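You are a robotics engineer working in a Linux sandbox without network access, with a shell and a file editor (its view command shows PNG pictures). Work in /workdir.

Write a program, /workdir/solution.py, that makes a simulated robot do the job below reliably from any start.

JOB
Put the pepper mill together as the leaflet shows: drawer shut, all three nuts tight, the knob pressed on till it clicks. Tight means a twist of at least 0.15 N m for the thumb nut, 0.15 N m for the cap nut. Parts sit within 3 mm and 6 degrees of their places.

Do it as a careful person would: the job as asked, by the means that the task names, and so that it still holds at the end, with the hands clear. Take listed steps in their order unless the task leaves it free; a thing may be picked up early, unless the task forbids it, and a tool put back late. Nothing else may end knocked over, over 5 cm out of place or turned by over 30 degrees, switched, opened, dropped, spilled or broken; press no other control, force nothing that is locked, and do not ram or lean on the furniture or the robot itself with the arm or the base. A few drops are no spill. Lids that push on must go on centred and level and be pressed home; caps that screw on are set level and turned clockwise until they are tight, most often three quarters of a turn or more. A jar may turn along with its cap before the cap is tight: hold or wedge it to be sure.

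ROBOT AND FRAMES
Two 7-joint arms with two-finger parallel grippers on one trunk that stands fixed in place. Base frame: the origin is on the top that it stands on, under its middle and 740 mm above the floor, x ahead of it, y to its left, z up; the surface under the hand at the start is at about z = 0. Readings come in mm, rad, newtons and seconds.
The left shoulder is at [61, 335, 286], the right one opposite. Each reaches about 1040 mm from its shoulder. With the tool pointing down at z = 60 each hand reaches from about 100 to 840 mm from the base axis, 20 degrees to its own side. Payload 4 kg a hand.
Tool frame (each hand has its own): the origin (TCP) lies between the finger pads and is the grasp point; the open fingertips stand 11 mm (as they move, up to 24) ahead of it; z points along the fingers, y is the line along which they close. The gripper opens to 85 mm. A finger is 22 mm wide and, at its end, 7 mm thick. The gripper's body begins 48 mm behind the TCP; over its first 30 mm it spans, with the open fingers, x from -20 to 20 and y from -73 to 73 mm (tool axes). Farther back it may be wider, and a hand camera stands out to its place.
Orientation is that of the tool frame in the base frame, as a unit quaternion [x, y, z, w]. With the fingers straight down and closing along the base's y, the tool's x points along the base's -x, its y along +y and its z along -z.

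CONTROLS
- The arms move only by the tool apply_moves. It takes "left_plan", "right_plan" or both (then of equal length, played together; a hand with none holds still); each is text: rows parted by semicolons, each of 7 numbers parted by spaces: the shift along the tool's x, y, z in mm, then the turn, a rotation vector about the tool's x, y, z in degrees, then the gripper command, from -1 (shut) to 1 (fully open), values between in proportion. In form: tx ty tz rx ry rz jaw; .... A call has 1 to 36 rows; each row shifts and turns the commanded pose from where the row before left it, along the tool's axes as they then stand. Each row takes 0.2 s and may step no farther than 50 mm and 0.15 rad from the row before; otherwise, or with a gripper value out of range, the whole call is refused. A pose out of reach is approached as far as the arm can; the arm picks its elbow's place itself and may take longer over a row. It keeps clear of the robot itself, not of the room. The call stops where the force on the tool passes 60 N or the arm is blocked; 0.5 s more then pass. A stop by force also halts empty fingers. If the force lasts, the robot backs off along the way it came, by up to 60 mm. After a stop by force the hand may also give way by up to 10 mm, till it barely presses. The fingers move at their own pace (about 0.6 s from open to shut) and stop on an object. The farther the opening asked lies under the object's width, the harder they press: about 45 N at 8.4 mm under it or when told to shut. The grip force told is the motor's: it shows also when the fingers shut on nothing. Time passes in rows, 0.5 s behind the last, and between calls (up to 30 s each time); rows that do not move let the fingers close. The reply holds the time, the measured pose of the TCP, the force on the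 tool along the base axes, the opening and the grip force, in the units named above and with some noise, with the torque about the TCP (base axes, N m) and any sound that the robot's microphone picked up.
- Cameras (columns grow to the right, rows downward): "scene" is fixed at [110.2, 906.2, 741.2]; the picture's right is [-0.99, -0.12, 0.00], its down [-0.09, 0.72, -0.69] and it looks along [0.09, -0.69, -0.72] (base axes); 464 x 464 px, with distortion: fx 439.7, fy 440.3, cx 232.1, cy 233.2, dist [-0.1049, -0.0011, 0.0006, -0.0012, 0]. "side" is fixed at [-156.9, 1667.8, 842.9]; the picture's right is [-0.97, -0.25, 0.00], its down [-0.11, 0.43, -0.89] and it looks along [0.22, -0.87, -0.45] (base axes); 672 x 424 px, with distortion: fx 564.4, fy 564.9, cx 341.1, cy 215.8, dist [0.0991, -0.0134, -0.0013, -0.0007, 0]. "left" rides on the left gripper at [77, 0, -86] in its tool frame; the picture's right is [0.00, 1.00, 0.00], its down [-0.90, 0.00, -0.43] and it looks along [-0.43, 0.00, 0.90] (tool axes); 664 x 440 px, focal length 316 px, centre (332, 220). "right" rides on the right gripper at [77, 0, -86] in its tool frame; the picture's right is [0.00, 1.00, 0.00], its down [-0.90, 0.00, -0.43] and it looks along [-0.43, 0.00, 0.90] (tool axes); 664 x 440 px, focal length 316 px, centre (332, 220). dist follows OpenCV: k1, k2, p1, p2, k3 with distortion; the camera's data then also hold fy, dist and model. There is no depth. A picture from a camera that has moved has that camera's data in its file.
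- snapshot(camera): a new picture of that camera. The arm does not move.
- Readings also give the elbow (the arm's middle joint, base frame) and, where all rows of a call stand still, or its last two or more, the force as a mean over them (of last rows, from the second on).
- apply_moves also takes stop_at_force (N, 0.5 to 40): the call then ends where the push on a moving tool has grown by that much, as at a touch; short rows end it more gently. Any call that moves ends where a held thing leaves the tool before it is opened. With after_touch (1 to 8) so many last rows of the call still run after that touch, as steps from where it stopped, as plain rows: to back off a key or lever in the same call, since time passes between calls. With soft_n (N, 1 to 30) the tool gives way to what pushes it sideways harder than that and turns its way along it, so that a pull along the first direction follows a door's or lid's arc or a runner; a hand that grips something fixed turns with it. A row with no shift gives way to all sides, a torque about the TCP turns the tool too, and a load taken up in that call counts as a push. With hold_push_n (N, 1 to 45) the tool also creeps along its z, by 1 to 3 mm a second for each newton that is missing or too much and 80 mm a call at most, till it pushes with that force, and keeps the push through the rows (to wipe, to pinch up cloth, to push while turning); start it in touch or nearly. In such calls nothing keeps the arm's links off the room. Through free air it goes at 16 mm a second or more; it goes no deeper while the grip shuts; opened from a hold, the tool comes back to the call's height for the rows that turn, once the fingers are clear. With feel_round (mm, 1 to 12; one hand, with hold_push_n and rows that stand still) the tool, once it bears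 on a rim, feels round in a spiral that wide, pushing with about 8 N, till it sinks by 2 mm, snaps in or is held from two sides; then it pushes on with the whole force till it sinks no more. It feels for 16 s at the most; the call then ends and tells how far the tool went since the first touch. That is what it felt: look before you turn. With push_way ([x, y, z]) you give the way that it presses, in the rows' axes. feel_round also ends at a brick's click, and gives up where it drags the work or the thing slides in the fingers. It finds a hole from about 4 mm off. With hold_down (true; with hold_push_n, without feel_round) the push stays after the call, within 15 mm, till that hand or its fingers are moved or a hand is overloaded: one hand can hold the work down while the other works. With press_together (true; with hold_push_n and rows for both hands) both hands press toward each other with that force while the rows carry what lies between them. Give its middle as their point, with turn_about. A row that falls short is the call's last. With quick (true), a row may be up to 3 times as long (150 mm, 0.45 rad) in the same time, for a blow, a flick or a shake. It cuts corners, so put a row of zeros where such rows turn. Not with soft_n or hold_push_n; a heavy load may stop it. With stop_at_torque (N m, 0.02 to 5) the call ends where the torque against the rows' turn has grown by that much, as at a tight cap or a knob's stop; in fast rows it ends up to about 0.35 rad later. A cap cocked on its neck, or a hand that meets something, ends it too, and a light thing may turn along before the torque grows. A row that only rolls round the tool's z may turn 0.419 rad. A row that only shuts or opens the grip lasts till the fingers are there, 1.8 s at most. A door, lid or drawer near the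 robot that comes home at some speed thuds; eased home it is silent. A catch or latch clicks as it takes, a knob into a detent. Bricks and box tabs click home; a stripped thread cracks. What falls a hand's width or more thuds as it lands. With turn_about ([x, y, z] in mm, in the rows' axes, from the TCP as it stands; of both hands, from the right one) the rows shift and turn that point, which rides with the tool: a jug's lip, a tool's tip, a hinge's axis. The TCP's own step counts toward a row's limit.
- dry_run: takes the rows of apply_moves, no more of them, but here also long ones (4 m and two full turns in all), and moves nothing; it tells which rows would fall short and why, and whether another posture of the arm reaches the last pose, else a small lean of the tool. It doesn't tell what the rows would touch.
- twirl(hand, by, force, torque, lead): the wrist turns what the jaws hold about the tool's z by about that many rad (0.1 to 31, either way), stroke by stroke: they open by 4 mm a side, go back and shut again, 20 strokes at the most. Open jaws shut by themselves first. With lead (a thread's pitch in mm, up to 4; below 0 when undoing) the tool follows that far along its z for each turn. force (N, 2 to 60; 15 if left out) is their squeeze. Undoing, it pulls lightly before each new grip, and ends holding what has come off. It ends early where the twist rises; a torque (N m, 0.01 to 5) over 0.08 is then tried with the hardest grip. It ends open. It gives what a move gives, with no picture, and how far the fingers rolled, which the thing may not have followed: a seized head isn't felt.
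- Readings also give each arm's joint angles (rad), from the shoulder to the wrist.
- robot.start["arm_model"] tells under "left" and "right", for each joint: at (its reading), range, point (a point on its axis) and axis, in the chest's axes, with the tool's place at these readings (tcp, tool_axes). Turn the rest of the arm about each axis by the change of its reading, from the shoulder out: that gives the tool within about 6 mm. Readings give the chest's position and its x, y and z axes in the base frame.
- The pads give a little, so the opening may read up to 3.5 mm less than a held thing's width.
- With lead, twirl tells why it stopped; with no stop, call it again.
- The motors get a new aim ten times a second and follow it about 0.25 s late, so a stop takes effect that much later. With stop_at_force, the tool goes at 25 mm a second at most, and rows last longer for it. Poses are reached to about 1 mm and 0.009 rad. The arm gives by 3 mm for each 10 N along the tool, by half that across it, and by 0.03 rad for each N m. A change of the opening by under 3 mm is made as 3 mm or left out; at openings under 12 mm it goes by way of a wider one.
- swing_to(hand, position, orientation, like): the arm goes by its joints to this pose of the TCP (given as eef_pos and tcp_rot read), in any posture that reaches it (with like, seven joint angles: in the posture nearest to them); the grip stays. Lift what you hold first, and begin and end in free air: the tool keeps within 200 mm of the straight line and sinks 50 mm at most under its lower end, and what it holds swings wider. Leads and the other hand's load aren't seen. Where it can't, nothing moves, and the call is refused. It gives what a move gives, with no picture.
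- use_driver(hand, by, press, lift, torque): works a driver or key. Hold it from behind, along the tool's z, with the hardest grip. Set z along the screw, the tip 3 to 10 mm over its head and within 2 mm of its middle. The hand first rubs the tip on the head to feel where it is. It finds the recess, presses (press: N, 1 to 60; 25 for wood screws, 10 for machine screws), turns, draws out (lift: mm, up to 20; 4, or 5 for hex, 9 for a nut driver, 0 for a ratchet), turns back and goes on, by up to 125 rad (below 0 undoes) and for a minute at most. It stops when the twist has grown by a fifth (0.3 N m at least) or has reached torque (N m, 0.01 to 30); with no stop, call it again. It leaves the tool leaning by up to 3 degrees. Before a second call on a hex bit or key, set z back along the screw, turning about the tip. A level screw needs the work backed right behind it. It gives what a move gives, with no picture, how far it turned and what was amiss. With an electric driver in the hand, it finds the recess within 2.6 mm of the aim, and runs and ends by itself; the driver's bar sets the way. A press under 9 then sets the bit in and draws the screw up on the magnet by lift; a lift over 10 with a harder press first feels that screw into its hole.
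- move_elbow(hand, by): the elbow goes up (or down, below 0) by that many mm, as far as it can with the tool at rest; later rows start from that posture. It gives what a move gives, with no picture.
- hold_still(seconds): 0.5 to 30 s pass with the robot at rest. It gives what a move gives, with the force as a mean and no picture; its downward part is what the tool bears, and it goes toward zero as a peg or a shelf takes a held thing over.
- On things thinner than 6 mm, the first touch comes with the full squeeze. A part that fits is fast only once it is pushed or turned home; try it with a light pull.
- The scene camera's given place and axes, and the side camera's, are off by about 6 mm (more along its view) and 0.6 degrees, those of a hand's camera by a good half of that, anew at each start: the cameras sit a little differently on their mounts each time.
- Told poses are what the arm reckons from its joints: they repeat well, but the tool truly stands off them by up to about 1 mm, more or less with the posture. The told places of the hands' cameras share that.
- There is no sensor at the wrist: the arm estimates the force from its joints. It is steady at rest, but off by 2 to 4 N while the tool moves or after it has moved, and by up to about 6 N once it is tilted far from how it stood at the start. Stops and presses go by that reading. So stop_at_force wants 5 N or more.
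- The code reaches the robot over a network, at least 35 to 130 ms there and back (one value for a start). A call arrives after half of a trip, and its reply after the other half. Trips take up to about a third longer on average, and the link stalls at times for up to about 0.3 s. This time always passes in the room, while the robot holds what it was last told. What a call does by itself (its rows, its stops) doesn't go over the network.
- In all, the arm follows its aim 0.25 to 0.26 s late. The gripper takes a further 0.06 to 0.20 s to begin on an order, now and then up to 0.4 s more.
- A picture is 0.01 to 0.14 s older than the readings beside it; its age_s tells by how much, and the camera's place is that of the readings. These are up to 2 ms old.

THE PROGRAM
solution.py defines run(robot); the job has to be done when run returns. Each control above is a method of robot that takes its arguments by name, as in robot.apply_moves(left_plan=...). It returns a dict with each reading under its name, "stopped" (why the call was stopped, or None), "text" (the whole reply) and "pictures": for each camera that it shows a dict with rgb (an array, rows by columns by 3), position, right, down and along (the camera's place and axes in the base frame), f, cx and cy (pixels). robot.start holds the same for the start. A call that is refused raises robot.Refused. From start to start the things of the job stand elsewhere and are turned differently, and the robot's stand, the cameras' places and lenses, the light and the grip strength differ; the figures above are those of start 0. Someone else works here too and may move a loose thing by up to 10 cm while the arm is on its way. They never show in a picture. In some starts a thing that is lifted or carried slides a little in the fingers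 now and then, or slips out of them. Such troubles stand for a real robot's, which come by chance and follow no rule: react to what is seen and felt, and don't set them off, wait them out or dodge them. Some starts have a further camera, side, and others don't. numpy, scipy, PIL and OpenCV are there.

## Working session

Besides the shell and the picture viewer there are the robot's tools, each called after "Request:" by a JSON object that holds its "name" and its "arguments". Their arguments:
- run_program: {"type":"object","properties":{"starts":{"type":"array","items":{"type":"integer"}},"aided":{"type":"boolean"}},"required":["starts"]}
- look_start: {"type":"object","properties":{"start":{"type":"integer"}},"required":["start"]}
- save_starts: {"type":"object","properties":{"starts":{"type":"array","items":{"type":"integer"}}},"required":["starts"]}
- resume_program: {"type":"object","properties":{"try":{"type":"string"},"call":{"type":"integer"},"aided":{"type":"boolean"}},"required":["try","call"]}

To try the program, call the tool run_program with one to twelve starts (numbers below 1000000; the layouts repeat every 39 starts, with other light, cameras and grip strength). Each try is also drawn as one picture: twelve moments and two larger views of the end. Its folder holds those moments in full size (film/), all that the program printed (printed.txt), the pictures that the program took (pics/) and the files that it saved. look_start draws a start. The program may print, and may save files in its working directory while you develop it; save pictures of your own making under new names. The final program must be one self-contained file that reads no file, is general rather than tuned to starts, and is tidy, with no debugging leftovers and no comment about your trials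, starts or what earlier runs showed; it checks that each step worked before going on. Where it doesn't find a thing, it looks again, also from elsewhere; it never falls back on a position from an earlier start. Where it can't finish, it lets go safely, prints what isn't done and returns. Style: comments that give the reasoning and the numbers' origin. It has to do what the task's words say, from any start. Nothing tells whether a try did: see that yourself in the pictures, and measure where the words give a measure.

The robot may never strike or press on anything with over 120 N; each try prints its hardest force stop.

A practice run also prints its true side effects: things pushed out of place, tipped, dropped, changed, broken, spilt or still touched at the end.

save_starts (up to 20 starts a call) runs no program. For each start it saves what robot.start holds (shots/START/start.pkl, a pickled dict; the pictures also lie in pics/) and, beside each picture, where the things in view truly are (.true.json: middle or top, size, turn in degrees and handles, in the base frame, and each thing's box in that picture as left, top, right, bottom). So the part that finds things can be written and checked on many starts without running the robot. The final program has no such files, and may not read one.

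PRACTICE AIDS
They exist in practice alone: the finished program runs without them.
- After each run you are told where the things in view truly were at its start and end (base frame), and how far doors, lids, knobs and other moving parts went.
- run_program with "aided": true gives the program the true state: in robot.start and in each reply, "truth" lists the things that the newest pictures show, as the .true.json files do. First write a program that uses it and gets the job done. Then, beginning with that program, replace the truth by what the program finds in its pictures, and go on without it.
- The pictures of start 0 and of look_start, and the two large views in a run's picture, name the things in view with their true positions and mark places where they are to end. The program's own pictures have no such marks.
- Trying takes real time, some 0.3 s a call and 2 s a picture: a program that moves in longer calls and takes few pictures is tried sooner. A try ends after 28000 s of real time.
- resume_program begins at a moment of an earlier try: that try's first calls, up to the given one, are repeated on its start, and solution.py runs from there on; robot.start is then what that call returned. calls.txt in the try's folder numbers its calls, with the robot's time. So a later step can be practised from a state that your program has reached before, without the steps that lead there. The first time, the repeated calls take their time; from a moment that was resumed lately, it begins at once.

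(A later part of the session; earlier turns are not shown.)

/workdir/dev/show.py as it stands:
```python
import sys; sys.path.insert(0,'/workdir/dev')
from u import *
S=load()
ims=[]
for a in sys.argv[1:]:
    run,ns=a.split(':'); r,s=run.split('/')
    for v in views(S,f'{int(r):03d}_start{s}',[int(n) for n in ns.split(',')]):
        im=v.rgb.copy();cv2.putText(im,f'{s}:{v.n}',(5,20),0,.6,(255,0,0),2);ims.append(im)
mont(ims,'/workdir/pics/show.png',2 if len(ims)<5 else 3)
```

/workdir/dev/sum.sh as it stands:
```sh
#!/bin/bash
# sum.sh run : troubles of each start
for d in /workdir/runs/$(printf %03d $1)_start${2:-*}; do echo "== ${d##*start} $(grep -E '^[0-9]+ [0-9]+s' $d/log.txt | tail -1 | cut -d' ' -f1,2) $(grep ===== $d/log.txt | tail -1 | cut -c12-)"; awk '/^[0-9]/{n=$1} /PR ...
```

Request:
{"name": "run_program", "arguments": {"starts": [66,83,87,88,95,109,78,82,84,86,89,90], "aided": true}}

```text
start 66: the program ran to its end; ended at 1848 s after 679 calls; force stops 0; side effects: none; picture: runs/016_start66/film.png
truly, at the start (base frame, mm): mill case middle [253.0, 108.0, 61.0], turned 135.0 degrees; mill drawer middle [428.0, 290.0, 20.0], turned -135.0 degrees; ring burr middle [-33.0, -106.0, 11.0], turned -20.0 degrees; burr shaft middle [272.0, -25.0, 46.0], turned 137.0 degrees; hopper middle [2.0, 167.0, 15.0], turned 125.0 degrees; bridge bar middle [345.0, 200.0, 5.0], turned -21.0 degrees; spacer sleeve middle [262.0, 260.0, 9.0], turned -89.0 degrees; crank middle [124.0, 178.0, 12.0], turned 53.0 degrees; thumb nut middle [312.0, 293.0, 7.0], turned 5.0 degrees; thumb nut middle [381.0, 382.0, 7.0], turned 12.0 degrees; cap nut middle [225.0, -82.0, 10.0], turned -51.0 degrees; wooden knob middle [187.0, -122.0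, 15.0], turned 84.0 degrees; leaflet middle [514.0, 11.0, 133.0], turned -135.0 degrees
truly, at the end (base frame, mm): mill case middle [253.0, 108.0, 61.0], turned 135.0 degrees; mill drawer middle [268.0, 123.0, 30.0], turned 135.0 degrees; ring burr middle [253.0, 109.0, 69.0], turned 68.0 degrees; burr shaft middle [253.0, 109.0, 102.0], turned 126.0 degrees; hopper middle [253.0, 109.0, 85.0], turned 155.0 degrees; bridge bar middle [254.0, 108.0, 105.0], turned -45.0 degrees; spacer sleeve middle [252.0, 109.0, 119.0], turned -72.0 degrees; crank middle [228.0, 133.0, 139.0], turned 136.0 degrees; thumb nut middle [220.0, 140.0, 117.0], turned 124.0 degrees; thumb nut middle [286.0, 76.0, 117.0], turned -135.0 degrees; cap nut middle [252.0, 109.0, 148.0], turned -115.0 degrees; wooden knob middle [203.0, 157.0, 152.0], turned 144.0 degrees
stack: the ring burr or a neighbour of it has been moved
thumb_nuts: the thumb nut 1 has slid in the fingers

start 83: the program ran to its end; ended at 1708 s after 668 calls; force stops 0; side effects: none; picture: runs/016_start83/film.png
truly, at the start (base frame, mm): mill case middle [373.0, -164.0, 61.0], turned -83.0 degrees; mill drawer middle [218.0, 227.0, 20.0], turned -8.0 degrees; ring burr middle [512.0, -437.0, 11.0], turned -135.0 degrees; burr shaft middle [197.0, -77.0, 46.0], turned -53.0 degrees; hopper middle [202.0, -257.0, 15.0], turned 49.0 degrees; bridge bar middle [480.0, -162.0, 5.0], turned -92.0 degrees; spacer sleeve middle [376.0, -64.0, 9.0], turned 25.0 degrees; crank middle [303.0, -473.0, 12.0], turned 59.0 degrees; thumb nut middle [461.0, 164.0, 7.0], turned -162.0 degrees; thumb nut middle [303.0, 207.0, 7.0], turned 179.0 degrees; cap nut middle [323.0, -270.0, 10.0],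 turned 138.0 degrees; wooden knob middle [146.0, -455.0, 15.0], turned -124.0 degrees; leaflet middle [621.0, -78.0, 133.0], turned -93.0 degrees
truly, at the end (base frame, mm): mill case middle [372.0, -162.0, 61.0], turned -89.0 degrees; mill drawer middle [351.0, -163.0, 30.0], turned -89.0 degrees; ring burr middle [372.0, -162.0, 69.0], turned -30.0 degrees; burr shaft middle [372.0, -163.0, 102.0], turned -98.0 degrees; hopper middle [372.0, -163.0, 85.0], turned 50.0 degrees; bridge bar middle [372.0, -162.0, 105.0], turned 91.0 degrees; spacer sleeve middle [372.0, -164.0, 119.0], turned 71.0 degrees; crank middle [373.0, -198.0, 139.0], turned -89.0 degrees; thumb nut middle [371.0, -116.0, 117.0], turned 23.0 degrees; thumb nut middle [374.0, -208.0, 117.0], turned 153.0 degrees; cap nut middle [372.0, -165.0, 148.0], turned 46.0 degrees; wooden knob middle [373.0, -233.0, 151.0], turned -138.0 degrees
slide_drawer: the drawer is not where it was

start 87: the program ran to its end; ended at 1707 s after 656 calls; force stops 0; side effects: none; picture: runs/016_start87/film.png
truly, at the start (base frame, mm): mill case middle [394.0, -150.0, 61.0], turned -179.0 degrees; mill drawer middle [289.0, 255.0, 20.0], turned -12.0 degrees; ring burr middle [447.0, -407.0, 11.0], turned 69.0 degrees; burr shaft middle [247.0, -73.0, 46.0], turned 64.0 degrees; hopper middle [378.0, -292.0, 15.0], turned -45.0 degrees; bridge bar middle [301.0, -9.0, 5.0], turned 2.0 degrees; spacer sleeve middle [258.0, 43.0, 9.0], turned -96.0 degrees; crank middle [199.0, -251.0, 12.0], turned -12.0 degrees; thumb nut middle [405.0, 117.0, 7.0], turned -24.0 degrees; thumb nut middle [435.0, 204.0, 7.0], turned -2.0 degrees; cap nut middle [206.0, -492.0, 10.0], turned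 159.0 degrees; wooden knob middle [348.0, -398.0, 15.0], turned 8.0 degrees; leaflet middle [601.0, -236.0, 133.0], turned -93.0 degrees
truly, at the end (base frame, mm): mill case middle [394.0, -150.0, 61.0], turned -180.0 degrees; mill drawer middle [394.0, -129.0, 30.0], turned -180.0 degrees; ring burr middle [395.0, -150.0, 69.0], turned 37.0 degrees; burr shaft middle [393.0, -150.0, 102.0], turned -10.0 degrees; hopper middle [395.0, -150.0, 85.0], turned -16.0 degrees; bridge bar middle [394.0, -150.0, 105.0], turned 0.0 degrees; spacer sleeve middle [392.0, -150.0, 119.0], turned -53.0 degrees; crank middle [358.0, -150.0, 139.0], turned 180.0 degrees; thumb nut middle [440.0, -150.0, 117.0], turned -154.0 degrees; thumb nut middle [348.0, -150.0, 117.0], turned -55.0 degrees; cap nut middle [391.0, -150.0, 148.0], turned 44.0 degrees; wooden knob middle [323.0, -149.0, 150.0], turned 23.0 degrees
thumb_nuts: the thumb nut 2 has slid in the fingers

start 88: the program ran to its end; ended at 1469 s after 593 calls; force stops 0; side effects: none; picture: runs/016_start88/film.png
truly, at the start (base frame, mm): mill case middle [302.0, -60.0, 61.0], turned 72.0 degrees; mill drawer middle [235.0, 128.0, 20.0], turned 160.0 degrees; ring burr middle [103.0, -51.0, 11.0], turned -4.0 degrees; burr shaft middle [51.0, -223.0, 46.0], turned -164.0 degrees; hopper middle [195.0, -304.0, 15.0], turned -1.0 degrees; bridge bar middle [170.0, 283.0, 5.0], turned 98.0 degrees; spacer sleeve middle [103.0, 196.0, 9.0], turned 178.0 degrees; crank middle [332.0, -210.0, 12.0], turned 167.0 degrees; thumb nut middle [354.0, 117.0, 7.0], turned 122.0 degrees; thumb nut middle [351.0, 259.0, 7.0], turned 76.0 degrees; cap nut middle [161.0, -25.0, 10.0], turned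 -96.0 degrees; wooden knob middle [333.0, -318.0, 15.0], turned 180.0 degrees; leaflet middle [525.0, -31.0, 133.0], turned -91.0 degrees
truly, at the end (base frame, mm): mill case middle [302.0, -62.0, 61.0], turned -167.0 degrees; mill drawer middle [298.0, -41.0, 30.0], turned -168.0 degrees; ring burr middle [303.0, -62.0, 69.0], turned 50.0 degrees; burr shaft middle [302.0, -62.0, 102.0], turned -177.0 degrees; hopper middle [303.0, -62.0, 85.0], turned 56.0 degrees; bridge bar middle [303.0, -62.0, 105.0], turned -168.0 degrees; spacer sleeve middle [301.0, -62.0, 119.0], turned 142.0 degrees; crank middle [268.0, -70.0, 139.0], turned -168.0 degrees; thumb nut middle [257.0, -72.0, 117.0], turned 95.0 degrees; thumb nut middle [347.0, -52.0, 117.0], turned -17.0 degrees; cap nut middle [301.0, -63.0, 148.0], turned 167.0 degrees; wooden knob middle [234.0, -77.0, 151.0], turned -137.0 degrees
stack: the shaft or a neighbour of it has been moved

start 95: the program ran to its end; ended at 1649 s after 682 calls; force stops 0; side effects: none; picture: runs/016_start95/film.png
truly, at the start (base frame, mm): mill case middle [277.0, -79.0, 61.0], turned -8.0 degrees; mill drawer middle [131.0, 108.0, 20.0], turned 101.0 degrees; ring burr middle [122.0, -34.0, 11.0], turned 81.0 degrees; burr shaft middle [20.0, -215.0, 46.0], turned 131.0 degrees; hopper middle [239.0, -232.0, 15.0], turned 119.0 degrees; bridge bar middle [180.0, 300.0, 5.0], turned -97.0 degrees; spacer sleeve middle [297.0, 58.0, 9.0], turned -83.0 degrees; crank middle [350.0, -289.0, 12.0], turned 65.0 degrees; thumb nut middle [259.0, 241.0, 7.0], turned -127.0 degrees; thumb nut middle [257.0, 151.0, 7.0], turned -162.0 degrees; cap nut middle [267.0, -398.0, 10.0], turned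 -39.0 degrees; wooden knob middle [149.0, -349.0, 15.0], turned -61.0 degrees; leaflet middle [510.0, -171.0, 133.0], turned -91.0 degrees
truly, at the end (base frame, mm): mill case middle [277.0, -76.0, 61.0], turned -8.0 degrees; mill drawer middle [274.0, -97.0, 30.0], turned -8.0 degrees; ring burr middle [277.0, -76.0, 69.0], turned 177.0 degrees; burr shaft middle [277.0, -77.0, 102.0], turned -18.0 degrees; hopper middle [278.0, -77.0, 85.0], turned 110.0 degrees; bridge bar middle [277.0, -77.0, 105.0], turned 172.0 degrees; spacer sleeve middle [278.0, -77.0, 119.0], turned -134.0 degrees; crank middle [311.0, -81.0, 139.0], turned -8.0 degrees; thumb nut middle [231.0, -70.0, 117.0], turned 52.0 degrees; thumb nut middle [322.0, -83.0, 117.0], turned 159.0 degrees; cap nut middle [278.0, -77.0, 148.0], turned -124.0 degrees; wooden knob middle [346.0, -86.0, 151.0], turned -53.0 degrees
stack: the ring burr is not where it was

start 109: the program ran to its end; ended at 2601 s after 1152 calls; force stops 0; side effects: none; picture: runs/016_start109/film.png
truly, at the start (base frame, mm): mill case middle [201.0, -185.0, 61.0], turned -4.0 degrees; mill drawer middle [178.0, 38.0, 20.0], turned -157.0 degrees; ring burr middle [217.0, -481.0, 11.0], turned 179.0 degrees; burr shaft middle [72.0, -134.0, 46.0], turned -117.0 degrees; hopper middle [307.0, -339.0, 15.0], turned -64.0 degrees; bridge bar middle [316.0, 131.0, 5.0], turned -120.0 degrees; spacer sleeve middle [221.0, 208.0, 9.0], turned 5.0 degrees; crank middle [152.0, -377.0, 12.0], turned -101.0 degrees; thumb nut middle [320.0, 35.0, 7.0], turned -99.0 degrees; thumb nut middle [318.0, -41.0, 7.0], turned 18.0 degrees; cap nut middle [274.0, -456.0, 10.0], turned -1.0 degrees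; wooden knob middle [-48.0, -317.0, 15.0], turned 100.0 degrees; leaflet middle [486.0, -266.0, 133.0], turned -92.0 degrees
truly, at the end (base frame, mm): mill case middle [210.0, -29.0, 61.0], turned -6.0 degrees; mill drawer middle [207.0, -50.0, 30.0], turned -6.0 degrees; ring burr middle [210.0, -29.0, 69.0], turned -113.0 degrees; burr shaft middle [209.0, -29.0, 102.0], turned 72.0 degrees; hopper middle [210.0, -30.0, 85.0], turned 5.0 degrees; bridge bar middle [209.0, -29.0, 105.0], turned 173.0 degrees; spacer sleeve middle [208.0, -29.0, 119.0], turned -66.0 degrees; crank middle [174.0, -24.0, 139.0], turned 172.0 degrees; thumb nut middle [164.0, -24.0, 117.0], turned 158.0 degrees; thumb nut middle [255.0, -34.0, 117.0], turned 26.0 degrees; cap nut middle [206.0, -29.0, 148.0], turned 127.0 degrees; wooden knob middle [139.0, -19.0, 150.0], turned -18.0 degrees; leaflet middle [486.0, -266.0, 133.0], turned -92.0 degrees
slide_drawer: the drawer has slid in the fingers
thumb_nuts: the thumb nut 1 has slipped out of the left hand
stack: the spacer has slid in the fingers
time cap

start 78: the program ran to its end; ended at 1870 s after 718 calls; force stops 0; side effects: none; picture: runs/016_start78/film.png
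truly, at the start (base frame, mm): mill case middle [334.0, 337.0, 61.0], turned 29.0 degrees; mill drawer middle [101.0, 544.0, 20.0], turned -172.0 degrees; ring burr middle [164.0, -27.0, 11.0], turned -10.0 degrees; burr shaft middle [228.0, 17.0, 46.0], turned -129.0 degrees; hopper middle [219.0, -244.0, 15.0], turned -151.0 degrees; bridge bar middle [396.0, 92.0, 5.0], turned 119.0 degrees; spacer sleeve middle [263.0, 559.0, 9.0], turned 147.0 degrees; crank middle [243.0, 101.0, 12.0], turned 91.0 degrees; thumb nut middle [342.0, 476.0, 7.0], turned -129.0 degrees; thumb nut middle [157.0, 344.0, 7.0], turned -161.0 degrees; cap nut middle [384.0, -95.0, 10.0], turned 74.0 degrees; wooden knob middle [265.0, -163.0, 15.0], turned -7.0 degrees; leaflet middle [565.0, 198.0, 133.0], turned -94.0 degrees
truly, at the end (base frame, mm): mill case middle [361.0, 179.0, 61.0], turned -2.0 degrees; mill drawer middle [360.0, 158.0, 30.0], turned -2.0 degrees; ring burr middle [361.0, 179.0, 69.0], turned 125.0 degrees; burr shaft middle [361.0, 179.0, 102.0], turned -11.0 degrees; hopper middle [362.0, 179.0, 85.0], turned -77.0 degrees; bridge bar middle [361.0, 179.0, 105.0], turned -2.0 degrees; spacer sleeve middle [362.0, 179.0, 119.0], turned 94.0 degrees; crank middle [396.0, 178.0, 139.0], turned -2.0 degrees; thumb nut middle [407.0, 178.0, 117.0], turned -85.0 degrees; thumb nut middle [315.0, 181.0, 117.0], turned 87.0 degrees; cap nut middle [362.0, 179.0, 148.0], turned 108.0 degrees; wooden knob middle [430.0, 177.0, 152.0], turned 51.0 degrees; leaflet middle [565.0, 198.0, 133.0], turned -94.0 degrees
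make_room: the fingers did not close on the case as they should
stack: the bridge or a neighbour of it has been moved

start 82: the program ran to its end; ended at 1833 s after 686 calls; force stops 0; side effects: none; picture: runs/016_start82/film.png
truly, at the start (base frame, mm): mill case middle [352.0, -205.0, 61.0], turned 17.0 degrees; mill drawer middle [193.0, -78.0, 20.0], turned 143.0 degrees; ring burr middle [282.0, -320.0, 11.0], turned 158.0 degrees; burr shaft middle [185.0, -234.0, 46.0], turned 33.0 degrees; hopper middle [619.0, -268.0, 15.0], turned 76.0 degrees; bridge bar middle [-104.0, -51.0, 5.0], turned 109.0 degrees; spacer sleeve middle [210.0, 172.0, 9.0], turned 79.0 degrees; crank middle [408.0, -374.0, 12.0], turned -55.0 degrees; thumb nut middle [59.0, -79.0, 7.0], turned 80.0 degrees; thumb nut middle [70.0, 176.0, 7.0], turned 78.0 degrees; cap nut middle [298.0, -399.0, 10.0], turned -122.0 degrees; wooden knob middle [354.0, -446.0, 15.0], turned 66.0 degrees; leaflet middle [483.0, 5.0, 133.0], turned -47.0 degrees
truly, at the end (base frame, mm): mill case middle [344.0, -196.0, 61.0], turned 10.0 degrees; mill drawer middle [348.0, -217.0, 30.0], turned 10.0 degrees; ring burr middle [344.0, -196.0, 69.0], turned 93.0 degrees; burr shaft middle [344.0, -196.0, 102.0], turned 91.0 degrees; hopper middle [345.0, -195.0, 85.0], turned 100.0 degrees; bridge bar middle [344.0, -196.0, 105.0], turned 10.0 degrees; spacer sleeve middle [345.0, -196.0, 119.0], turned -1.0 degrees; crank middle [378.0, -190.0, 140.0], turned 10.0 degrees; thumb nut middle [389.0, -188.0, 117.0], turned 37.0 degrees; thumb nut middle [299.0, -203.0, 117.0], turned -147.0 degrees; cap nut middle [345.0, -196.0, 148.0], turned -170.0 degrees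; wooden knob middle [412.0, -184.0, 152.0], turned 91.0 degrees; leaflet middle [483.0, 5.0, 133.0], turned -47.0 degrees

start 84: the program ran to its end; ended at 1419 s after 551 calls; force stops 0; side effects: none; picture: runs/016_start84/film.png
truly, at the start (base frame, mm): mill case middle [210.0, -33.0, 61.0], turned 2.0 degrees; mill drawer middle [342.0, 265.0, 20.0], turned -64.0 degrees; ring burr middle [151.0, -156.0, 11.0], turned -116.0 degrees; burr shaft middle [468.0, -282.0, 46.0], turned 65.0 degrees; hopper middle [378.0, -119.0, 15.0], turned 163.0 degrees; bridge bar middle [351.0, 19.0, 5.0], turned -63.0 degrees; spacer sleeve middle [354.0, 430.0, 9.0], turned 123.0 degrees; crank middle [213.0, -273.0, 12.0], turned -148.0 degrees; thumb nut middle [188.0, 240.0, 7.0], turned 68.0 degrees; thumb nut middle [479.0, 246.0, 7.0], turned 158.0 degrees; cap nut middle [348.0, -232.0, 10.0], turned 71.0 degrees; wooden knob middle [417.0, 88.0, 15.0], turned 93.0 degrees; leaflet middle [624.0, 47.0, 133.0], turned -92.0 degrees
truly, at the end (base frame, mm): mill case middle [210.0, -32.0, 61.0], turned 1.0 degrees; mill drawer middle [210.0, -54.0, 30.0], turned 1.0 degrees; ring burr middle [210.0, -32.0, 69.0], turned -159.0 degrees; burr shaft middle [210.0, -32.0, 102.0], turned 80.0 degrees; hopper middle [211.0, -32.0, 85.0], turned 164.0 degrees; bridge bar middle [210.0, -32.0, 105.0], turned 0.0 degrees; spacer sleeve middle [211.0, -32.0, 119.0], turned 107.0 degrees; crank middle [245.0, -32.0, 139.0], turned -1.0 degrees; thumb nut middle [164.0, -33.0, 117.0], turned -105.0 degrees; thumb nut middle [256.0, -32.0, 117.0], turned 139.0 degrees; cap nut middle [211.0, -31.0, 148.0], turned 44.0 degrees; wooden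 knob middle [280.0, -32.0, 152.0], turned 125.0 degrees

start 86: the program ran to its end; ended at 1519 s after 608 calls; force stops 0; side effects: none; picture: runs/016_start86/film.png
truly, at the start (base frame, mm): mill case middle [324.0, 172.0, 61.0], turned -41.0 degrees; mill drawer middle [446.0, 332.0, 20.0], turned -62.0 degrees; ring burr middle [203.0, 2.0, 11.0], turned 139.0 degrees; burr shaft middle [206.0, -117.0, 46.0], turned 46.0 degrees; hopper middle [-63.0, 118.0, 15.0], turned -173.0 degrees; bridge bar middle [540.0, 230.0, 5.0], turned 15.0 degrees; spacer sleeve middle [498.0, 441.0, 9.0], turned -20.0 degrees; crank middle [368.0, 0.0, 12.0], turned 24.0 degrees; thumb nut middle [404.0, 79.0, 7.0], turned -71.0 degrees; thumb nut middle [703.0, 199.0, 7.0], turned 98.0 degrees; cap nut middle [73.0, 52.0, 10.0], turned -69.0 degrees; wooden knob middle [142.0, -174.0, 15.0], turned -148.0 degrees; leaflet middle [574.0, -23.0, 133.0], turned -136.0 degrees
truly, at the end (base frame, mm): mill case middle [323.0, 172.0, 61.0], turned -43.0 degrees; mill drawer middle [309.0, 156.0, 30.0], turned -43.0 degrees; ring burr middle [323.0, 172.0, 70.0], turned -172.0 degrees; burr shaft middle [324.0, 172.0, 102.0], turned 127.0 degrees; hopper middle [324.0, 171.0, 85.0], turned -178.0 degrees; bridge bar middle [323.0, 172.0, 105.0], turned -43.0 degrees; spacer sleeve middle [324.0, 171.0, 119.0], turned -109.0 degrees; crank middle [349.0, 148.0, 139.0], turned -43.0 degrees; thumb nut middle [357.0, 140.0, 117.0], turned -60.0 degrees; thumb nut middle [289.0, 203.0, 117.0], turned -42.0 degrees; cap nut middle [325.0, 171.0, 148.0], turned -44.0 degrees; wooden knob middle [374.0, 124.0, 151.0], turned -117.0 degrees

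start 89: the program ran to its end; ended at 1918 s after 690 calls; force stops 0; side effects: none; picture: runs/016_start89/film.png
truly, at the start (base frame, mm): mill case middle [371.0, -197.0, 61.0], turned 76.0 degrees; mill drawer middle [220.0, 71.0, 20.0], turned -15.0 degrees; ring burr middle [239.0, -142.0, 11.0], turned -120.0 degrees; burr shaft middle [217.0, -547.0, 46.0], turned -161.0 degrees; hopper middle [237.0, -419.0, 15.0], turned -64.0 degrees; bridge bar middle [215.0, 247.0, 5.0], turned 4.0 degrees; spacer sleeve middle [477.0, 22.0, 9.0], turned -7.0 degrees; crank middle [469.0, -522.0, 12.0], turned -152.0 degrees; thumb nut middle [554.0, 212.0, 7.0], turned 73.0 degrees; thumb nut middle [462.0, 101.0, 7.0], turned -20.0 degrees; cap nut middle [281.0, -318.0, 10.0], turned 150.0 degrees; wooden knob middle [312.0, -85.0, 15.0], turned 39.0 degrees; leaflet middle [631.0, -77.0, 133.0], turned -90.0 degrees
truly, at the end (base frame, mm): mill case middle [371.0, -193.0, 61.0], turned 13.0 degrees; mill drawer middle [376.0, -213.0, 30.0], turned 13.0 degrees; ring burr middle [371.0, -192.0, 69.0], turned -45.0 degrees; burr shaft middle [371.0, -192.0, 102.0], turned -87.0 degrees; hopper middle [371.0, -192.0, 85.0], turned -52.0 degrees; bridge bar middle [370.0, -193.0, 105.0], turned 12.0 degrees; spacer sleeve middle [371.0, -192.0, 119.0], turned -89.0 degrees; crank middle [404.0, -185.0, 139.0], turned 13.0 degrees; thumb nut middle [326.0, -203.0, 117.0], turned 9.0 degrees; thumb nut middle [416.0, -182.0, 117.0], turned 11.0 degrees; cap nut middle [372.0, -192.0, 148.0], turned 102.0 degrees; wooden knob middle [438.0, -177.0, 152.0], turned -23.0 degrees
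stack: the shaft has slipped out of the right hand
stack: the hopper has slipped out of the right hand
thumb_nuts: the thumb nut 2 or a neighbour of it has been moved

start 90: the program ran to its end; ended at 537 s after 276 calls; force stops 0; side effects: none; picture: runs/016_start90/film.png
truly, at the start (base frame, mm): mill case middle [311.0, -145.0, 61.0], turned -41.0 degrees; mill drawer middle [158.0, -60.0, 20.0], turned -163.0 degrees; ring burr middle [379.0, -388.0, 11.0], turned -173.0 degrees; burr shaft middle [505.0, -270.0, 46.0], turned -117.0 degrees; hopper middle [491.0, -392.0, 15.0], turned 139.0 degrees; bridge bar middle [230.0, 58.0, 5.0], turned -61.0 degrees; spacer sleeve middle [130.0, 213.0, 9.0], turned 52.0 degrees; crank middle [649.0, -243.0, 12.0], turned -112.0 degrees; thumb nut middle [4.0, -151.0, 7.0], turned 179.0 degrees; thumb nut middle [175.0, -200.0, 7.0], turned -116.0 degrees; cap nut middle [478.0, -176.0, 10.0], turned 5.0 degrees; wooden knob middle [133.0, -256.0, 15.0], turned -128.0 degrees; leaflet middle [482.0, 19.0, 133.0], turned -45.0 degrees
truly, at the end (base frame, mm): mill case middle [388.0, -69.0, 61.0], turned -37.0 degrees; mill drawer middle [314.0, -169.0, 20.0], turned -37.0 degrees; ring burr middle [379.0, -388.0, 11.0], turned -173.0 degrees; burr shaft middle [505.0, -270.0, 46.0], turned -117.0 degrees; hopper middle [491.0, -392.0, 15.0], turned 139.0 degrees; bridge bar middle [230.0, 58.0, 5.0], turned -61.0 degrees; spacer sleeve middle [130.0, 213.0, 9.0], turned 52.0 degrees; crank middle [649.0, -243.0, 12.0], turned -112.0 degrees; thumb nut middle [4.0, -151.0, 7.0], turned 179.0 degrees; thumb nut middle [175.0, -200.0, 7.0], turned -116.0 degrees; cap nut middle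 [478.0, -176.0, 10.0], turned 5.0 degrees; wooden knob middle [133.0, -256.0, 15.0], turned -128.0 degrees
slide_drawer: the case is not where it was
Stopping, as not found: case. Not done: drawer, ring burr, shaft, hopper, bridge, thumb nut 1, thumb nut 2, spacer, crank, cap nut, knob
```

```bash
cd /workdir && N=24 dev/sum.sh 16; python3 dev/ny.py 016 | cut -c1-700
```

```text
== 109 1141 2601s shut_drawer
  128 SETTLE drawer 0.82 lean 0 [-0.6, 0.2, -0.2] 0
  146 slide_drawer: the drawer has slid in the fingers
  367 thumb_nuts: the thumb nut 1 has slipped out of the left hand
  387 SETTLE thumb nut 1 0.9 lean 0 [-0.2, -0.0, 0.1] 0
  496 REFUSED swing_to [187.0, 1.0, 728.0] it found no way there; nothing moved
  568 stack: the spacer has slid in the fingers
  643 SETTLE crank 0.91 lean 0 [-0.4, 0.0, 0.5] 0
  813 REFUSED swing_to [-55.0, -318.0, 139.0] it found no way there; nothing moved
  813 REFUSED swing_to [-55.0, -318.0, 139.0] it found no way there; nothing moved
  815 REFUSED swing_to [-55.0, -318.0, 139.0] it found no way there; nothing moved
  817 REFUSED swing_to [-86.0, -287.0, 99.0] it found no way there; nothing moved
  819 REFUSED swing_to [-85.0, -313.0, 121.0] it found no way there; nothing moved
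  820 fit_knob: no clear way for the left hand
  826 REFUSED swing_to [-54.0, -320.0, 136.0] it found no way there; nothing moved
  826 REFUSED swing_to [-54.0, -320.0, 136.0] it found no way there; nothing moved
  827 REFUSED swing_to [-95.0, -153.0, 81.0] it found no way there; nothing moved
  829 REFUSED swing_to [-145.0, -303.0, 147.0] it found no way there; nothing moved
  831 REFUSED swing_to [-75.0, -304.0, 119.0] it found no way there; nothing moved
  832 fit_knob: no clear way for the left hand
  851 fit_knob: the knob has slipped out of the right hand
  879 SETTLE knob 0.95 lean 66 [-0.5, 0.1, -0.6] 66
  895 fit_knob: the knob or a neighbour of it has been moved
  909 fit_knob: the knob or a neighbour of it has been moved
  944 SETTLE knob 0.96 lean 90 [-0.2, -0.3, -0.1] 90
== 66 679 1848s shut_drawer
  123 stack: the ring burr or a neighbour of it has been moved
  272 thumb_nuts: the thumb nut 1 has slid in the fingers
== 78 718 1870s shut_drawer
  8 BAD spot cap nut [-119.2, 652.5, -0.5] 0 0
  68 SETTLE bridge 0.54 lean 0 [-2.1, -3.4, -0.0] 0
  101 make_room: the fingers did not close on the case as they should
  257 stack: the bridge or a neighbour of it has been moved
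== 82 686 1832s shut_drawer
== 83 668 1708s shut_drawer
  94 SETTLE drawer 0.85 lean 0 [-0.4, -0.2, 0.0] 0
  103 slide_drawer: the drawer is not where it was
  257 SETTLE bridge 0.98 lean 0 [-0.0, 0.3, -0.1] 0
  631 SETTLE knob 0.94 lean 0 [-0.2, 0.3, -0.2] 0
== 84 551 1419s shut_drawer
  95 SETTLE drawer 0.81 lean 0 [-0.9, -0.4, -0.2] 0
== 86 608 1518s shut_drawer
  8 BAD spot cap nut [427.6, 389.4, -0.5] 0 0
  22 BAD spot crank [-1.9, -0.0, 0.0] 0 178
  185 SETTLE hopper 0.76 lean 0 [-0.4, -0.0, 0.2] 0
  481 SETTLE cap nut 0.94 lean 0 [0.3, 0.3, -0.7] 0
== 87 656 1707s shut_drawer
  290 thumb_nuts: the thumb nut 2 has slid in the fingers
== 88 593 1469s shut_drawer
  129 SETTLE ring burr 0.89 lean 0 [-0.2, -0.2, 0.0] 0
  156 stack: the shaft or a neighbour of it has been moved
  185 SETTLE shaft 0.89 lean 0 [0.3, -0.6, -0.4] 0
== 89 690 1918s shut_drawer
  175 stack: the shaft has slipped out of the right hand
  185 SETTLE shaft 0.86 lean 0 [0.6, -0.2, -0.5] 0
  220 stack: the hopper has slipped out of the right hand
  230 SETTLE hopper 0.75 lean 0 [-0.4, -0.2, -0.0] 0
  331 thumb_nuts: the thumb nut 2 or a neighbour of it has been moved
== 90 276 536s slide_drawer
  104 SETTLE drawer 0.74 lean 0 [0.8, 0.1, -0.0] 0
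  135 slide_drawer: the case is not where it was
  275 Stopping, as not found: case. Not done: drawer, ring burr, shaft, hopper, bridge, thumb nut 1, thumb nut 2, spacer, crank, c
== 95 682 1648s shut_drawer
  97 SETTLE drawer 0.8 lean 0 [0.9, -0.0, -0.2] 0
  148 stack: the ring burr is not where it was
  528 SETTLE cap nut 0.7 lean 0 [0.4, 1.6, -0.6] 0
016/109 
   || [1:14 z123.0] [1:14 z123.0] 17.6 [1:83 z120.0] 15.6 [1:270 z118.0] [2:258 z123.0] [2:258 z123.0] 17.8 [2:319 z120.0] 17.8 [2:19 z117.0] 3.8T [2:170 z117.0] H5.5 [2:165 z117.0] <0.2> [1:270 z118.0] 8.5 [1:39 z117.0] H5.5 [1:33 z117.0] <0.28> 
   || [t:73 z154.0] [t:73 z154.0] 17.5 [t:166 z151.0] 17.5 [t:251 z148.0] 5.0T [t:314 z148.0] H5.5 [t:315 z148.0] <0.31>
016/66 
   || [1:290 z123.0] [1:290 z123.0] 16.8 [1:53 z120.0] 16.4 [1:190 z118.0] [2:192 z123.0] [2:192 z123.0] 18.0 [2:243 z120.0] 18.0 [2:291 z117.0] 4.2X [2:100 z117.0] H5.5 [2:97 z117.0] <0.14> H5.5 [2:93 z117.0] <0.12> H5.5 [2:89 z117.0] <0.31> [1:189 z118.0] 8.5 [1:4 z117.0] H5.5 [1:359 z117.0] <0.06> H5.5 [1:355 z117.0] <0.06> H5.5 [1:351 z117.0] <0.1> H5.5 [1:348 z117.0] 
   || [t:202 z153.0] [t:202 z153.0] 17.3 [t:301 z151.0] 17.3 [t:36 z148.0] 5.8X [t:109 z148.0] H5.5 [t:109 z148.0] <0.15>
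016/78 
   || [1:202 z123.0] [1:202 z123.0] 17.8 [1:262 z120.0] 15.4 [1:101 z118.0] [2:184 z123.0] [2:184 z123.0] 17.3 [2:275 z120.0] 17.3 [2:6 z117.0] 7.1 [2:100 z117.0] H5.5 [2:97 z117.0] <0.05> H5.5 [2:93 z117.0] <0.14> H5.5 [2:89 z117.0] <0.16> [1:101 z118.0] 8.5 [1:290 z117.0] H5.5 [1:283 z117.0] <0.07> H5.5 [1:277 z117.0] <0.17> 
   || [t:210 z154.0] [t:210 z154.0] 18.0 [t:266 z151.0] 18.0 [t:322 z148.0] 5.7 [t:133 z148.0] H5.5 [t:112 z148.0] <0.11> H5.5 [t:109 z148.0] <0.15> H5.5 [t:109 z148.0] <0.08> H5.5 [t:109 z148.0]
016/82 
   || [1:305 z123.0] [1:305 z123.0] 17.8 [1:5 z120.0] 15.4 [1:203 z118.0] [2:303 z123.0] [2:303 z123.0] 18.0 [2:350 z120.0] 18.0 [2:37 z117.0] 5.7 [2:214 z117.0] H5.5 [2:210 z117.0] <0.04> H5.5 [2:207 z117.0] <0.05> H5.5 [2:205 z117.0] <0.04> H5.5 [2:202 z117.0] [1:203 z118.0] 8.5 [1:36 z117.0] H5.5 [1:31 z117.0] <0.04> H5.5 [1:27 z117.0] <0.34> 
   || [t:270 z154.0] [t:270 z154.0] 17.1 [t:16 z151.0] 17.1 [t:124 z148.0] 7.5 [t:179 z148.0] H5.5 [t:179 z148.0] <0.13> H5.5 [t:180 z148.0] <0.29>
016/83 
   || [1:210 z123.0] [1:210 z123.0] 18.0 [1:260 z120.0] 15.2 [1:107 z118.0] [2:213 z123.0] [2:213 z123.0] 17.8 [2:272 z120.0] 17.8 [2:331 z117.0] 3.7T [2:117 z117.0] H5.5 [2:111 z117.0] <0.17> [1:108 z118.0] 5.4T [1:251 z117.0] H5.5 [1:242 z117.0] <0.23> 
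   || [t:229 z153.0] [t:229 z153.0] 17.1 [t:339 z151.0] 17.1 [t:85 z148.0] 4.6T [t:135 z148.0] H0.8T [t:135 z148.0]
016/84 
   || [1:114 z123.0] [1:114 z123.0] 17.6 [1:185 z120.0] 15.6 [1:12 z118.0] [2:353 z123.0] [2:353 z123.0] 17.8 [2:51 z120.0] 17.8 [2:113 z117.0] 3.9T [2:257 z117.0] H0.0T [2:254 z117.0] [1:14 z118.0] 5.3T [1:145 z117.0] H0.9T [1:138 z117.0] 
   || [t:148 z154.0] [t:148 z154.0] 17.8 [t:218 z151.0] 17.8 [t:284 z148.0] 3.9T [t:44 z148.0] H0.2T [t:45 z148.0]
016/86 
   || [1:319 z123.0] [1:319 z123.0] 18.0 [1:10 z120.0] 15.2 [1:216 z118.0] [2:99 z123.0] [2:99 z123.0] 17.3 [2:191 z120.0] 17.3 [2:283 z117.0] 4.9T [2:3 z117.0] H0.7T [2:1 z117.0] [1:219 z118.0] 5.4T [1:345 z117.0] H0.0T [1:343 z117.0] 
   || [t:97 z154.0] [t:97 z154.0] 14.8 [t:332 z151.0] 14.8 [t:205 z149.0] 9.5T [t:359 z147.0] H0.9T [t:359 z148.0]
016/87 
   || [1:88 z123.0] [1:88 z123.0] 17.3 [1:179 z120.0] 15.9 [1:348 z118.0] [1:348 z118.0] [2:111 z123.0] [2:111 z123.0] 17.6 [2:183 z120.0] 17.6 [2:249 z117.0] 6.4 [2:30 z117.0] H5.5 [2:26 z117.0] <0.2> [1:348 z118.0] 8.5 [1:137 z117.0] H5.5 [1:130 z117.0] <0.1> H5.5 [1:125 z117.0] <0.18> 
   || [t:307 z153.0] [t:307 z153.0] 17.3 [t:48 z151.0] 17.5 [t:133 z148.0] 4.2X [t:224 z148.0] H5.5 [t:225 z148.0] <0.12> H5.5 [t:225 z148.0] <0.12> H5.5 [t:225 z148.0] <0.13> H5.5 [t:224 z148.0]
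016/88 
   || [1:258 z123.0] [1:258 z123.0] 17.6 [1:327 z120.0] 15.6 [1:155 z118.0] [2:240 z123.0] [2:240 z123.0] 17.5 [2:323 z120.0] 17.5 [2:43 z117.0] 4.2T [2:150 z117.0] H0.2T [2:150 z117.0] [1:157 z118.0] 4.3T [1:268 z117.0] H0.5T [1:262 z117.0] 
   || [t:83 z154.0] [t:83 z154.0] 17.6 [t:164 z151.0] 17.6 [t:236 z148.0] 3.4T [t:359 z148.0] H0.8T [t:335 z148.0]
016/89 
   || [1:295 z123.0] [1:295 z123.0] 17.8 [1:356 z120.0] 15.4 [1:195 z118.0] [1:195 z118.0] [2:91 z123.0] [2:91 z123.0] 17.1 [2:192 z120.0] 17.1 [2:292 z118.0] 7.5 [2:4 z117.0] H5.5 [2:0 z117.0] <0.09> H5.5 [2:356 z117.0] <0.19> [1:194 z118.0] 8.5 [1:17 z117.0] H5.5 [1:9 z117.0] <0.15> H5.5 [1:5 z117.0] <0.06> H5.5 [1:1 z117.0] <0.01> H5.5 [1:358 z117.0] 
   || [t:179 z154.0] [t:179 z154.0] 18.0 [t:245 z151.0] 18.0 [t:302 z148.0] 5.7 [t:90 z148.0] H5.5 [t:89 z148.0] <0.0> H5.5 [t:90 z148.0] <0.12> H5.5 [t:90 z148.0] <0.2>
016/90
016/95 
   || [1:153 z123.0] [1:153 z123.0] 17.5 [1:232 z120.0] 15.7 [1:49 z118.0] [2:158 z123.0] [2:158 z123.0] 17.6 [2:230 z120.0] 17.6 [2:300 z117.0] 3.9T [2:62 z117.0] H0.7T [2:60 z117.0] [1:52 z118.0] 8.5 [1:168 z117.0] H0.8T [1:167 z117.0] 
   || [t:4 z154.0] [t:4 z154.0] 18.0 [t:71 z151.0] 18.0 [t:126 z148.0] 3.6T [t:269 z148.0] H5.5 [t:244 z148.0] <0.39>
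```

```bash
cd /workdir && awk '/^104 /{p=1} /^165 /{p=0} p' runs/016_start90/log.txt | cut -c1-170; python3 dev/show.py 016/90:$(grep snap runs/016_start90/log.txt | awk '$1>=120 && $1<165{printf "%s,",$1}' | sed 's/,$//')
```

```text
104 snap left
   # SETTLE drawer 0.74 lean 0 [0.8, 0.1, -0.0] 0
105 212s apply l [215.1, -101.3, 151.8] yaw-21.0 tilt34.9 F[-0.9, 1.7, -0.3] Tz0.04 w33.1 q3=-0.02 q7=-0.54 
106 218s swing l [179.6, -26.4, 138.5] yaw60.0 tilt0.3 F[0.4, 0.0, 0.4] Tz-0.07 w33.1 q3=0.03 q7=-2.26 
107 219s apply l [179.7, -26.4, 138.4] yaw60.0 tilt0.3 F[0.4, 0.0, 0.5] Tz-0.05 w33.1 q3=0.03 q7=-2.26 
108 snap left
   # loose drawer [0.69] [0.2, -0.6, -0.0] 0
109 223s apply l [179.0, -26.4, 78.1] yaw60.0 tilt0.3 F[0.7, -0.4, 1.0] Tz0.15 w33.1 q3=0.01 q7=-2.27 
110 224s apply l [179.0, -26.8, 78.5] yaw60.0 tilt0.3 F[0.7, -0.1, 1.2] Tz0.12 w33.1 q3=0.01 q7=-2.27 
111 snap left
   # loose drawer [0.81] [0.2, -0.4, -0.0] 0
112 226s apply l [179.0, -26.1, 73.3] yaw60.0 tilt0.3 F[0.6, -0.1, 1.3] Tz-0.03 w33.1 q3=0.01 q7=-2.27 
113 228s apply l {'stop_at_force': 10}[179.1, -26.5, 38.2] yaw60.0 tilt0.3 F[0.4, 0.1, 1.9] Tz-0.09 w33.1 q3=0.01 q7=-2.26 
114 230s apply l [179.0, -26.5, 38.1] yaw60.0 tilt0.3 F[0.7, 0.5, 0.4] Tz-0.05 w17.6 q3=0.02 q7=-2.27 
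115 231s apply l [179.0, -26.2, 78.8] yaw60.0 tilt0.3 F[0.1, 0.5, 1.1] Tz-0.13 w17.6 q3=0.04 q7=-2.27 
116 238s swing l [282.0, -26.7, 400.1] yaw-60.2 tilt0.1 F[-0.7, -0.4, 0.5] Tz-0.24 w17.6 q3=-0.04 q7=0.03 
117 243s swing l [343.9, -124.9, 180.1] yaw-126.1 tilt0.1 F[0.2, 0.1, -0.3] Tz-0.10 w17.6 q3=-0.00 q7=1.19 
118 243s apply l [343.7, -124.9, 180.2] yaw-126.1 tilt0.1 F[0.2, -0.1, -0.2] Tz-0.11 w17.6 q3=-0.00 q7=1.19 
119 snap left
   # load drawer True 0.78 0.77 [-0.18, -0.06, -0.05] [-0.23, -0.07, 0.26] before [0.6, 0.7, 0.1] 0 after [0.8, 0.9, 0.2]
   # case [0.89] moved [0.21, -0.75, 0.06] [0.1, -0.6, -0.5] 
120 248s swing r [155.1, -494.8, 559.6] yaw-40.7 tilt20.1 F[-2.4, 1.3, -1.0] Tz0.04 w85.2 q3=0.00 q7=0.32 
121 250s swing l [344.1, -124.1, 300.3] yaw-126.1 tilt0.1 F[0.0, 0.6, -0.6] Tz-0.17 w17.6 q3=-0.02 q7=1.18 
122 251s swing l [217.5, -297.2, 122.7] yaw-126.1 tilt0.1 F[0.8, -0.7, 0.2] Tz-0.03 w17.6 q3=-0.01 q7=0.87 
123 253s apply l [218.0, -297.4, 50.8] yaw-126.1 tilt0.1 F[0.5, 1.1, 1.2] Tz-0.07 w17.6 q3=-0.02 q7=0.87 
124 254s apply l [217.9, -297.2, 50.9] yaw-126.1 tilt0.1 F[0.2, 1.2, 1.1] Tz-0.10 w17.6 q3=-0.02 q7=0.87 
125 snap left
   # load drawer True 0.6 0.84 [1.47, -0.07, 1.88] [-2.44, 0.03, 0.15] before [1.0, 0.6, 3.9] 4 after [0.7, 0.0, 2.0]
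126 256s apply l [219.5, -294.1, 50.7] yaw-126.4 tilt2.6 F[0.4, 1.4, 0.0] Tz-0.15 w17.6 q3=-0.00 q7=0.86 
127 260s apply l {'stop_at_force': 7}[243.7, -261.3, 52.8] yaw-126.5 tilt2.4 F[-2.8, -2.4, 0.5] Tz-0.04 w17.6 q3=-0.01 q7=0.90 
128 262s apply l [270.6, -225.5, 49.0] yaw-126.6 tilt2.5 F[-2.9, -3.9, 1.2] Tz0.05 w17.6 q3=0.00 q7=0.96 
129 264s apply l [279.8, -213.3, 48.7] yaw-126.8 tilt2.5 F[-2.7, -3.2, 1.6] Tz0.12 w17.6 q3=-0.00 q7=0.98 
130 266s apply l [280.1, -213.5, 48.8] yaw-126.8 tilt2.5 F[-0.5, 0.3, 1.3] Tz0.11 w33.1 q3=-0.00 q7=0.98 
131 267s apply l [281.1, -210.1, 107.6] yaw-126.8 tilt2.7 F[-0.7, 0.1, 0.3] Tz-0.11 w33.1 q3=-0.01 q7=0.98 
132 268s swing l [281.0, -211.2, 108.2] yaw-126.3 tilt0.1 F[-0.7, 0.0, 0.9] Tz-0.13 w33.1 q3=-0.03 q7=1.00 
133 269s apply l [280.9, -211.2, 108.4] yaw-126.3 tilt0.1 F[-0.5, 0.1, 1.0] Tz-0.12 w60.5 q3=-0.03 q7=1.00 
134 270s apply l [280.9, -211.2, 108.3] yaw-126.3 tilt0.1 F[-0.7, 0.1, 1.1] Tz-0.13 w60.5 q3=-0.03 q7=1.00 
135 snap left
   # case [0.36, 0.96, 0.0] moved [0.0, 0.0, 0.0] [-60.9, -78.6, -0.5] 
   # PRINT slide_drawer: the case is not where it was
136 275s swing l [299.9, -85.3, 330.1] yaw-60.2 tilt15.0 F[-2.3, -0.7, 1.6] Tz-0.08 w60.5 q3=0.00 q7=0.01 
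137 276s apply l [299.8, -85.3, 330.1] yaw-60.2 tilt15.0 F[-2.4, -0.6, 1.6] Tz-0.07 w85.2 q3=0.00 q7=0.01 
138 277s apply l [299.8, -85.4, 330.1] yaw-60.2 tilt15.0 F[-2.3, -0.7, 1.6] Tz-0.09 w85.2 q3=0.00 q7=0.01 
139 snap left
140 280s swing l [359.8, -190.0, 259.7] yaw-60.2 tilt15.0 F[-1.2, 0.2, 0.4] Tz0.03 w85.2 q3=0.00 q7=0.01 
141 281s apply l [359.7, -189.8, 260.0] yaw-60.2 tilt15.0 F[-1.1, 0.2, 0.1] Tz0.03 w85.2 q3=0.00 q7=0.01 
142 snap left
143 284s swing r [224.6, -425.2, 559.7] yaw-31.1 tilt20.0 F[-0.9, 0.5, 0.0] Tz-0.04 w85.2 q3=0.00 q7=-0.02 
144 287s swing l [116.6, 5.5, 300.4] yaw-80.0 tilt0.2 F[0.7, -0.7, 0.9] Tz0.01 w85.2 q3=-0.07 q7=0.00 
145 288s apply l [117.0, 5.2, 300.2] yaw-80.0 tilt0.3 F[0.7, -0.6, 1.0] Tz0.03 w85.2 q3=-0.07 q7=0.00 
146 snap left
147 291s swing l [229.4, 161.1, 419.9] yaw-44.9 tilt0.1 F[0.5, -1.0, -0.4] Tz-0.06 w85.2 q3=0.00 q7=0.01 
148 294s swing r [370.4, -443.0, 299.6] yaw-20.2 tilt0.2 F[-2.3, 1.8, 0.1] Tz-0.01 w85.2 q3=-0.07 q7=-0.01 
149 294s apply r [370.1, -443.2, 300.4] yaw-20.2 tilt0.3 F[-2.3, 1.8, 0.2] Tz-0.02 w85.2 q3=-0.07 q7=-0.01 
150 snap right
151 298s swing r [223.8, -424.5, 559.8] yaw-30.9 tilt20.2 F[-2.4, 3.1, -1.8] Tz-0.09 w85.2 q3=0.01 q7=-0.01 
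152 301s swing l [142.9, -142.9, 329.9] yaw-79.8 tilt15.0 F[0.9, -0.5, 2.3] Tz-0.05 w85.2 q3=-0.06 q7=-0.02 
153 302s apply l [143.1, -142.7, 330.1] yaw-79.8 tilt15.1 F[0.9, -0.5, 2.2] Tz-0.05 w85.2 q3=-0.06 q7=-0.02 
154 snap left
155 306s swing l [229.3, 160.4, 420.7] yaw-44.7 tilt0.2 F[0.7, -1.7, 1.4] Tz-0.15 w85.2 q3=-0.01 q7=0.00 
156 309s swing r [511.4, -493.5, 329.6] yaw-20.1 tilt15.1 F[-1.4, 0.6, -0.6] Tz0.13 w85.2 q3=0.01 q7=0.00 
157 309s apply r [511.0, -493.8, 330.0] yaw-20.2 tilt15.2 F[-1.4, 0.6, -0.6] Tz0.13 w85.2 q3=0.01 q7=0.00 
158 snap right
159 314s swing r [369.6, -216.8, 300.1] yaw20.1 tilt0.1 F[-1.5, 0.8, 1.3] Tz0.10 w85.2 q3=-0.04 q7=0.00 
160 314s apply r [370.1, -217.2, 300.0] yaw20.0 tilt0.3 F[-1.4, 0.7, 1.3] Tz0.09 w85.2 q3=-0.04 q7=0.00 
161 snap right
162 318s swing r [299.5, -330.3, 420.5] yaw-0.2 tilt0.3 F[-2.6, -0.2, -0.7] Tz0.04 w85.2 q3=0.02 q7=0.00 
163 321s swing l [-23.7, -142.5, 329.6] yaw-100.1 tilt15.0 F[-0.1, 0.0, 1.1] Tz-0.05 w85.2 q3=-0.07 q7=-0.02 
164 322s apply l [-23.2, -142.4, 329.8] yaw-100.0 tilt15.0 F[-0.1, 0.0, 0.9] Tz-0.04 w85.2 q3=-0.07 q7=-0.02 
```

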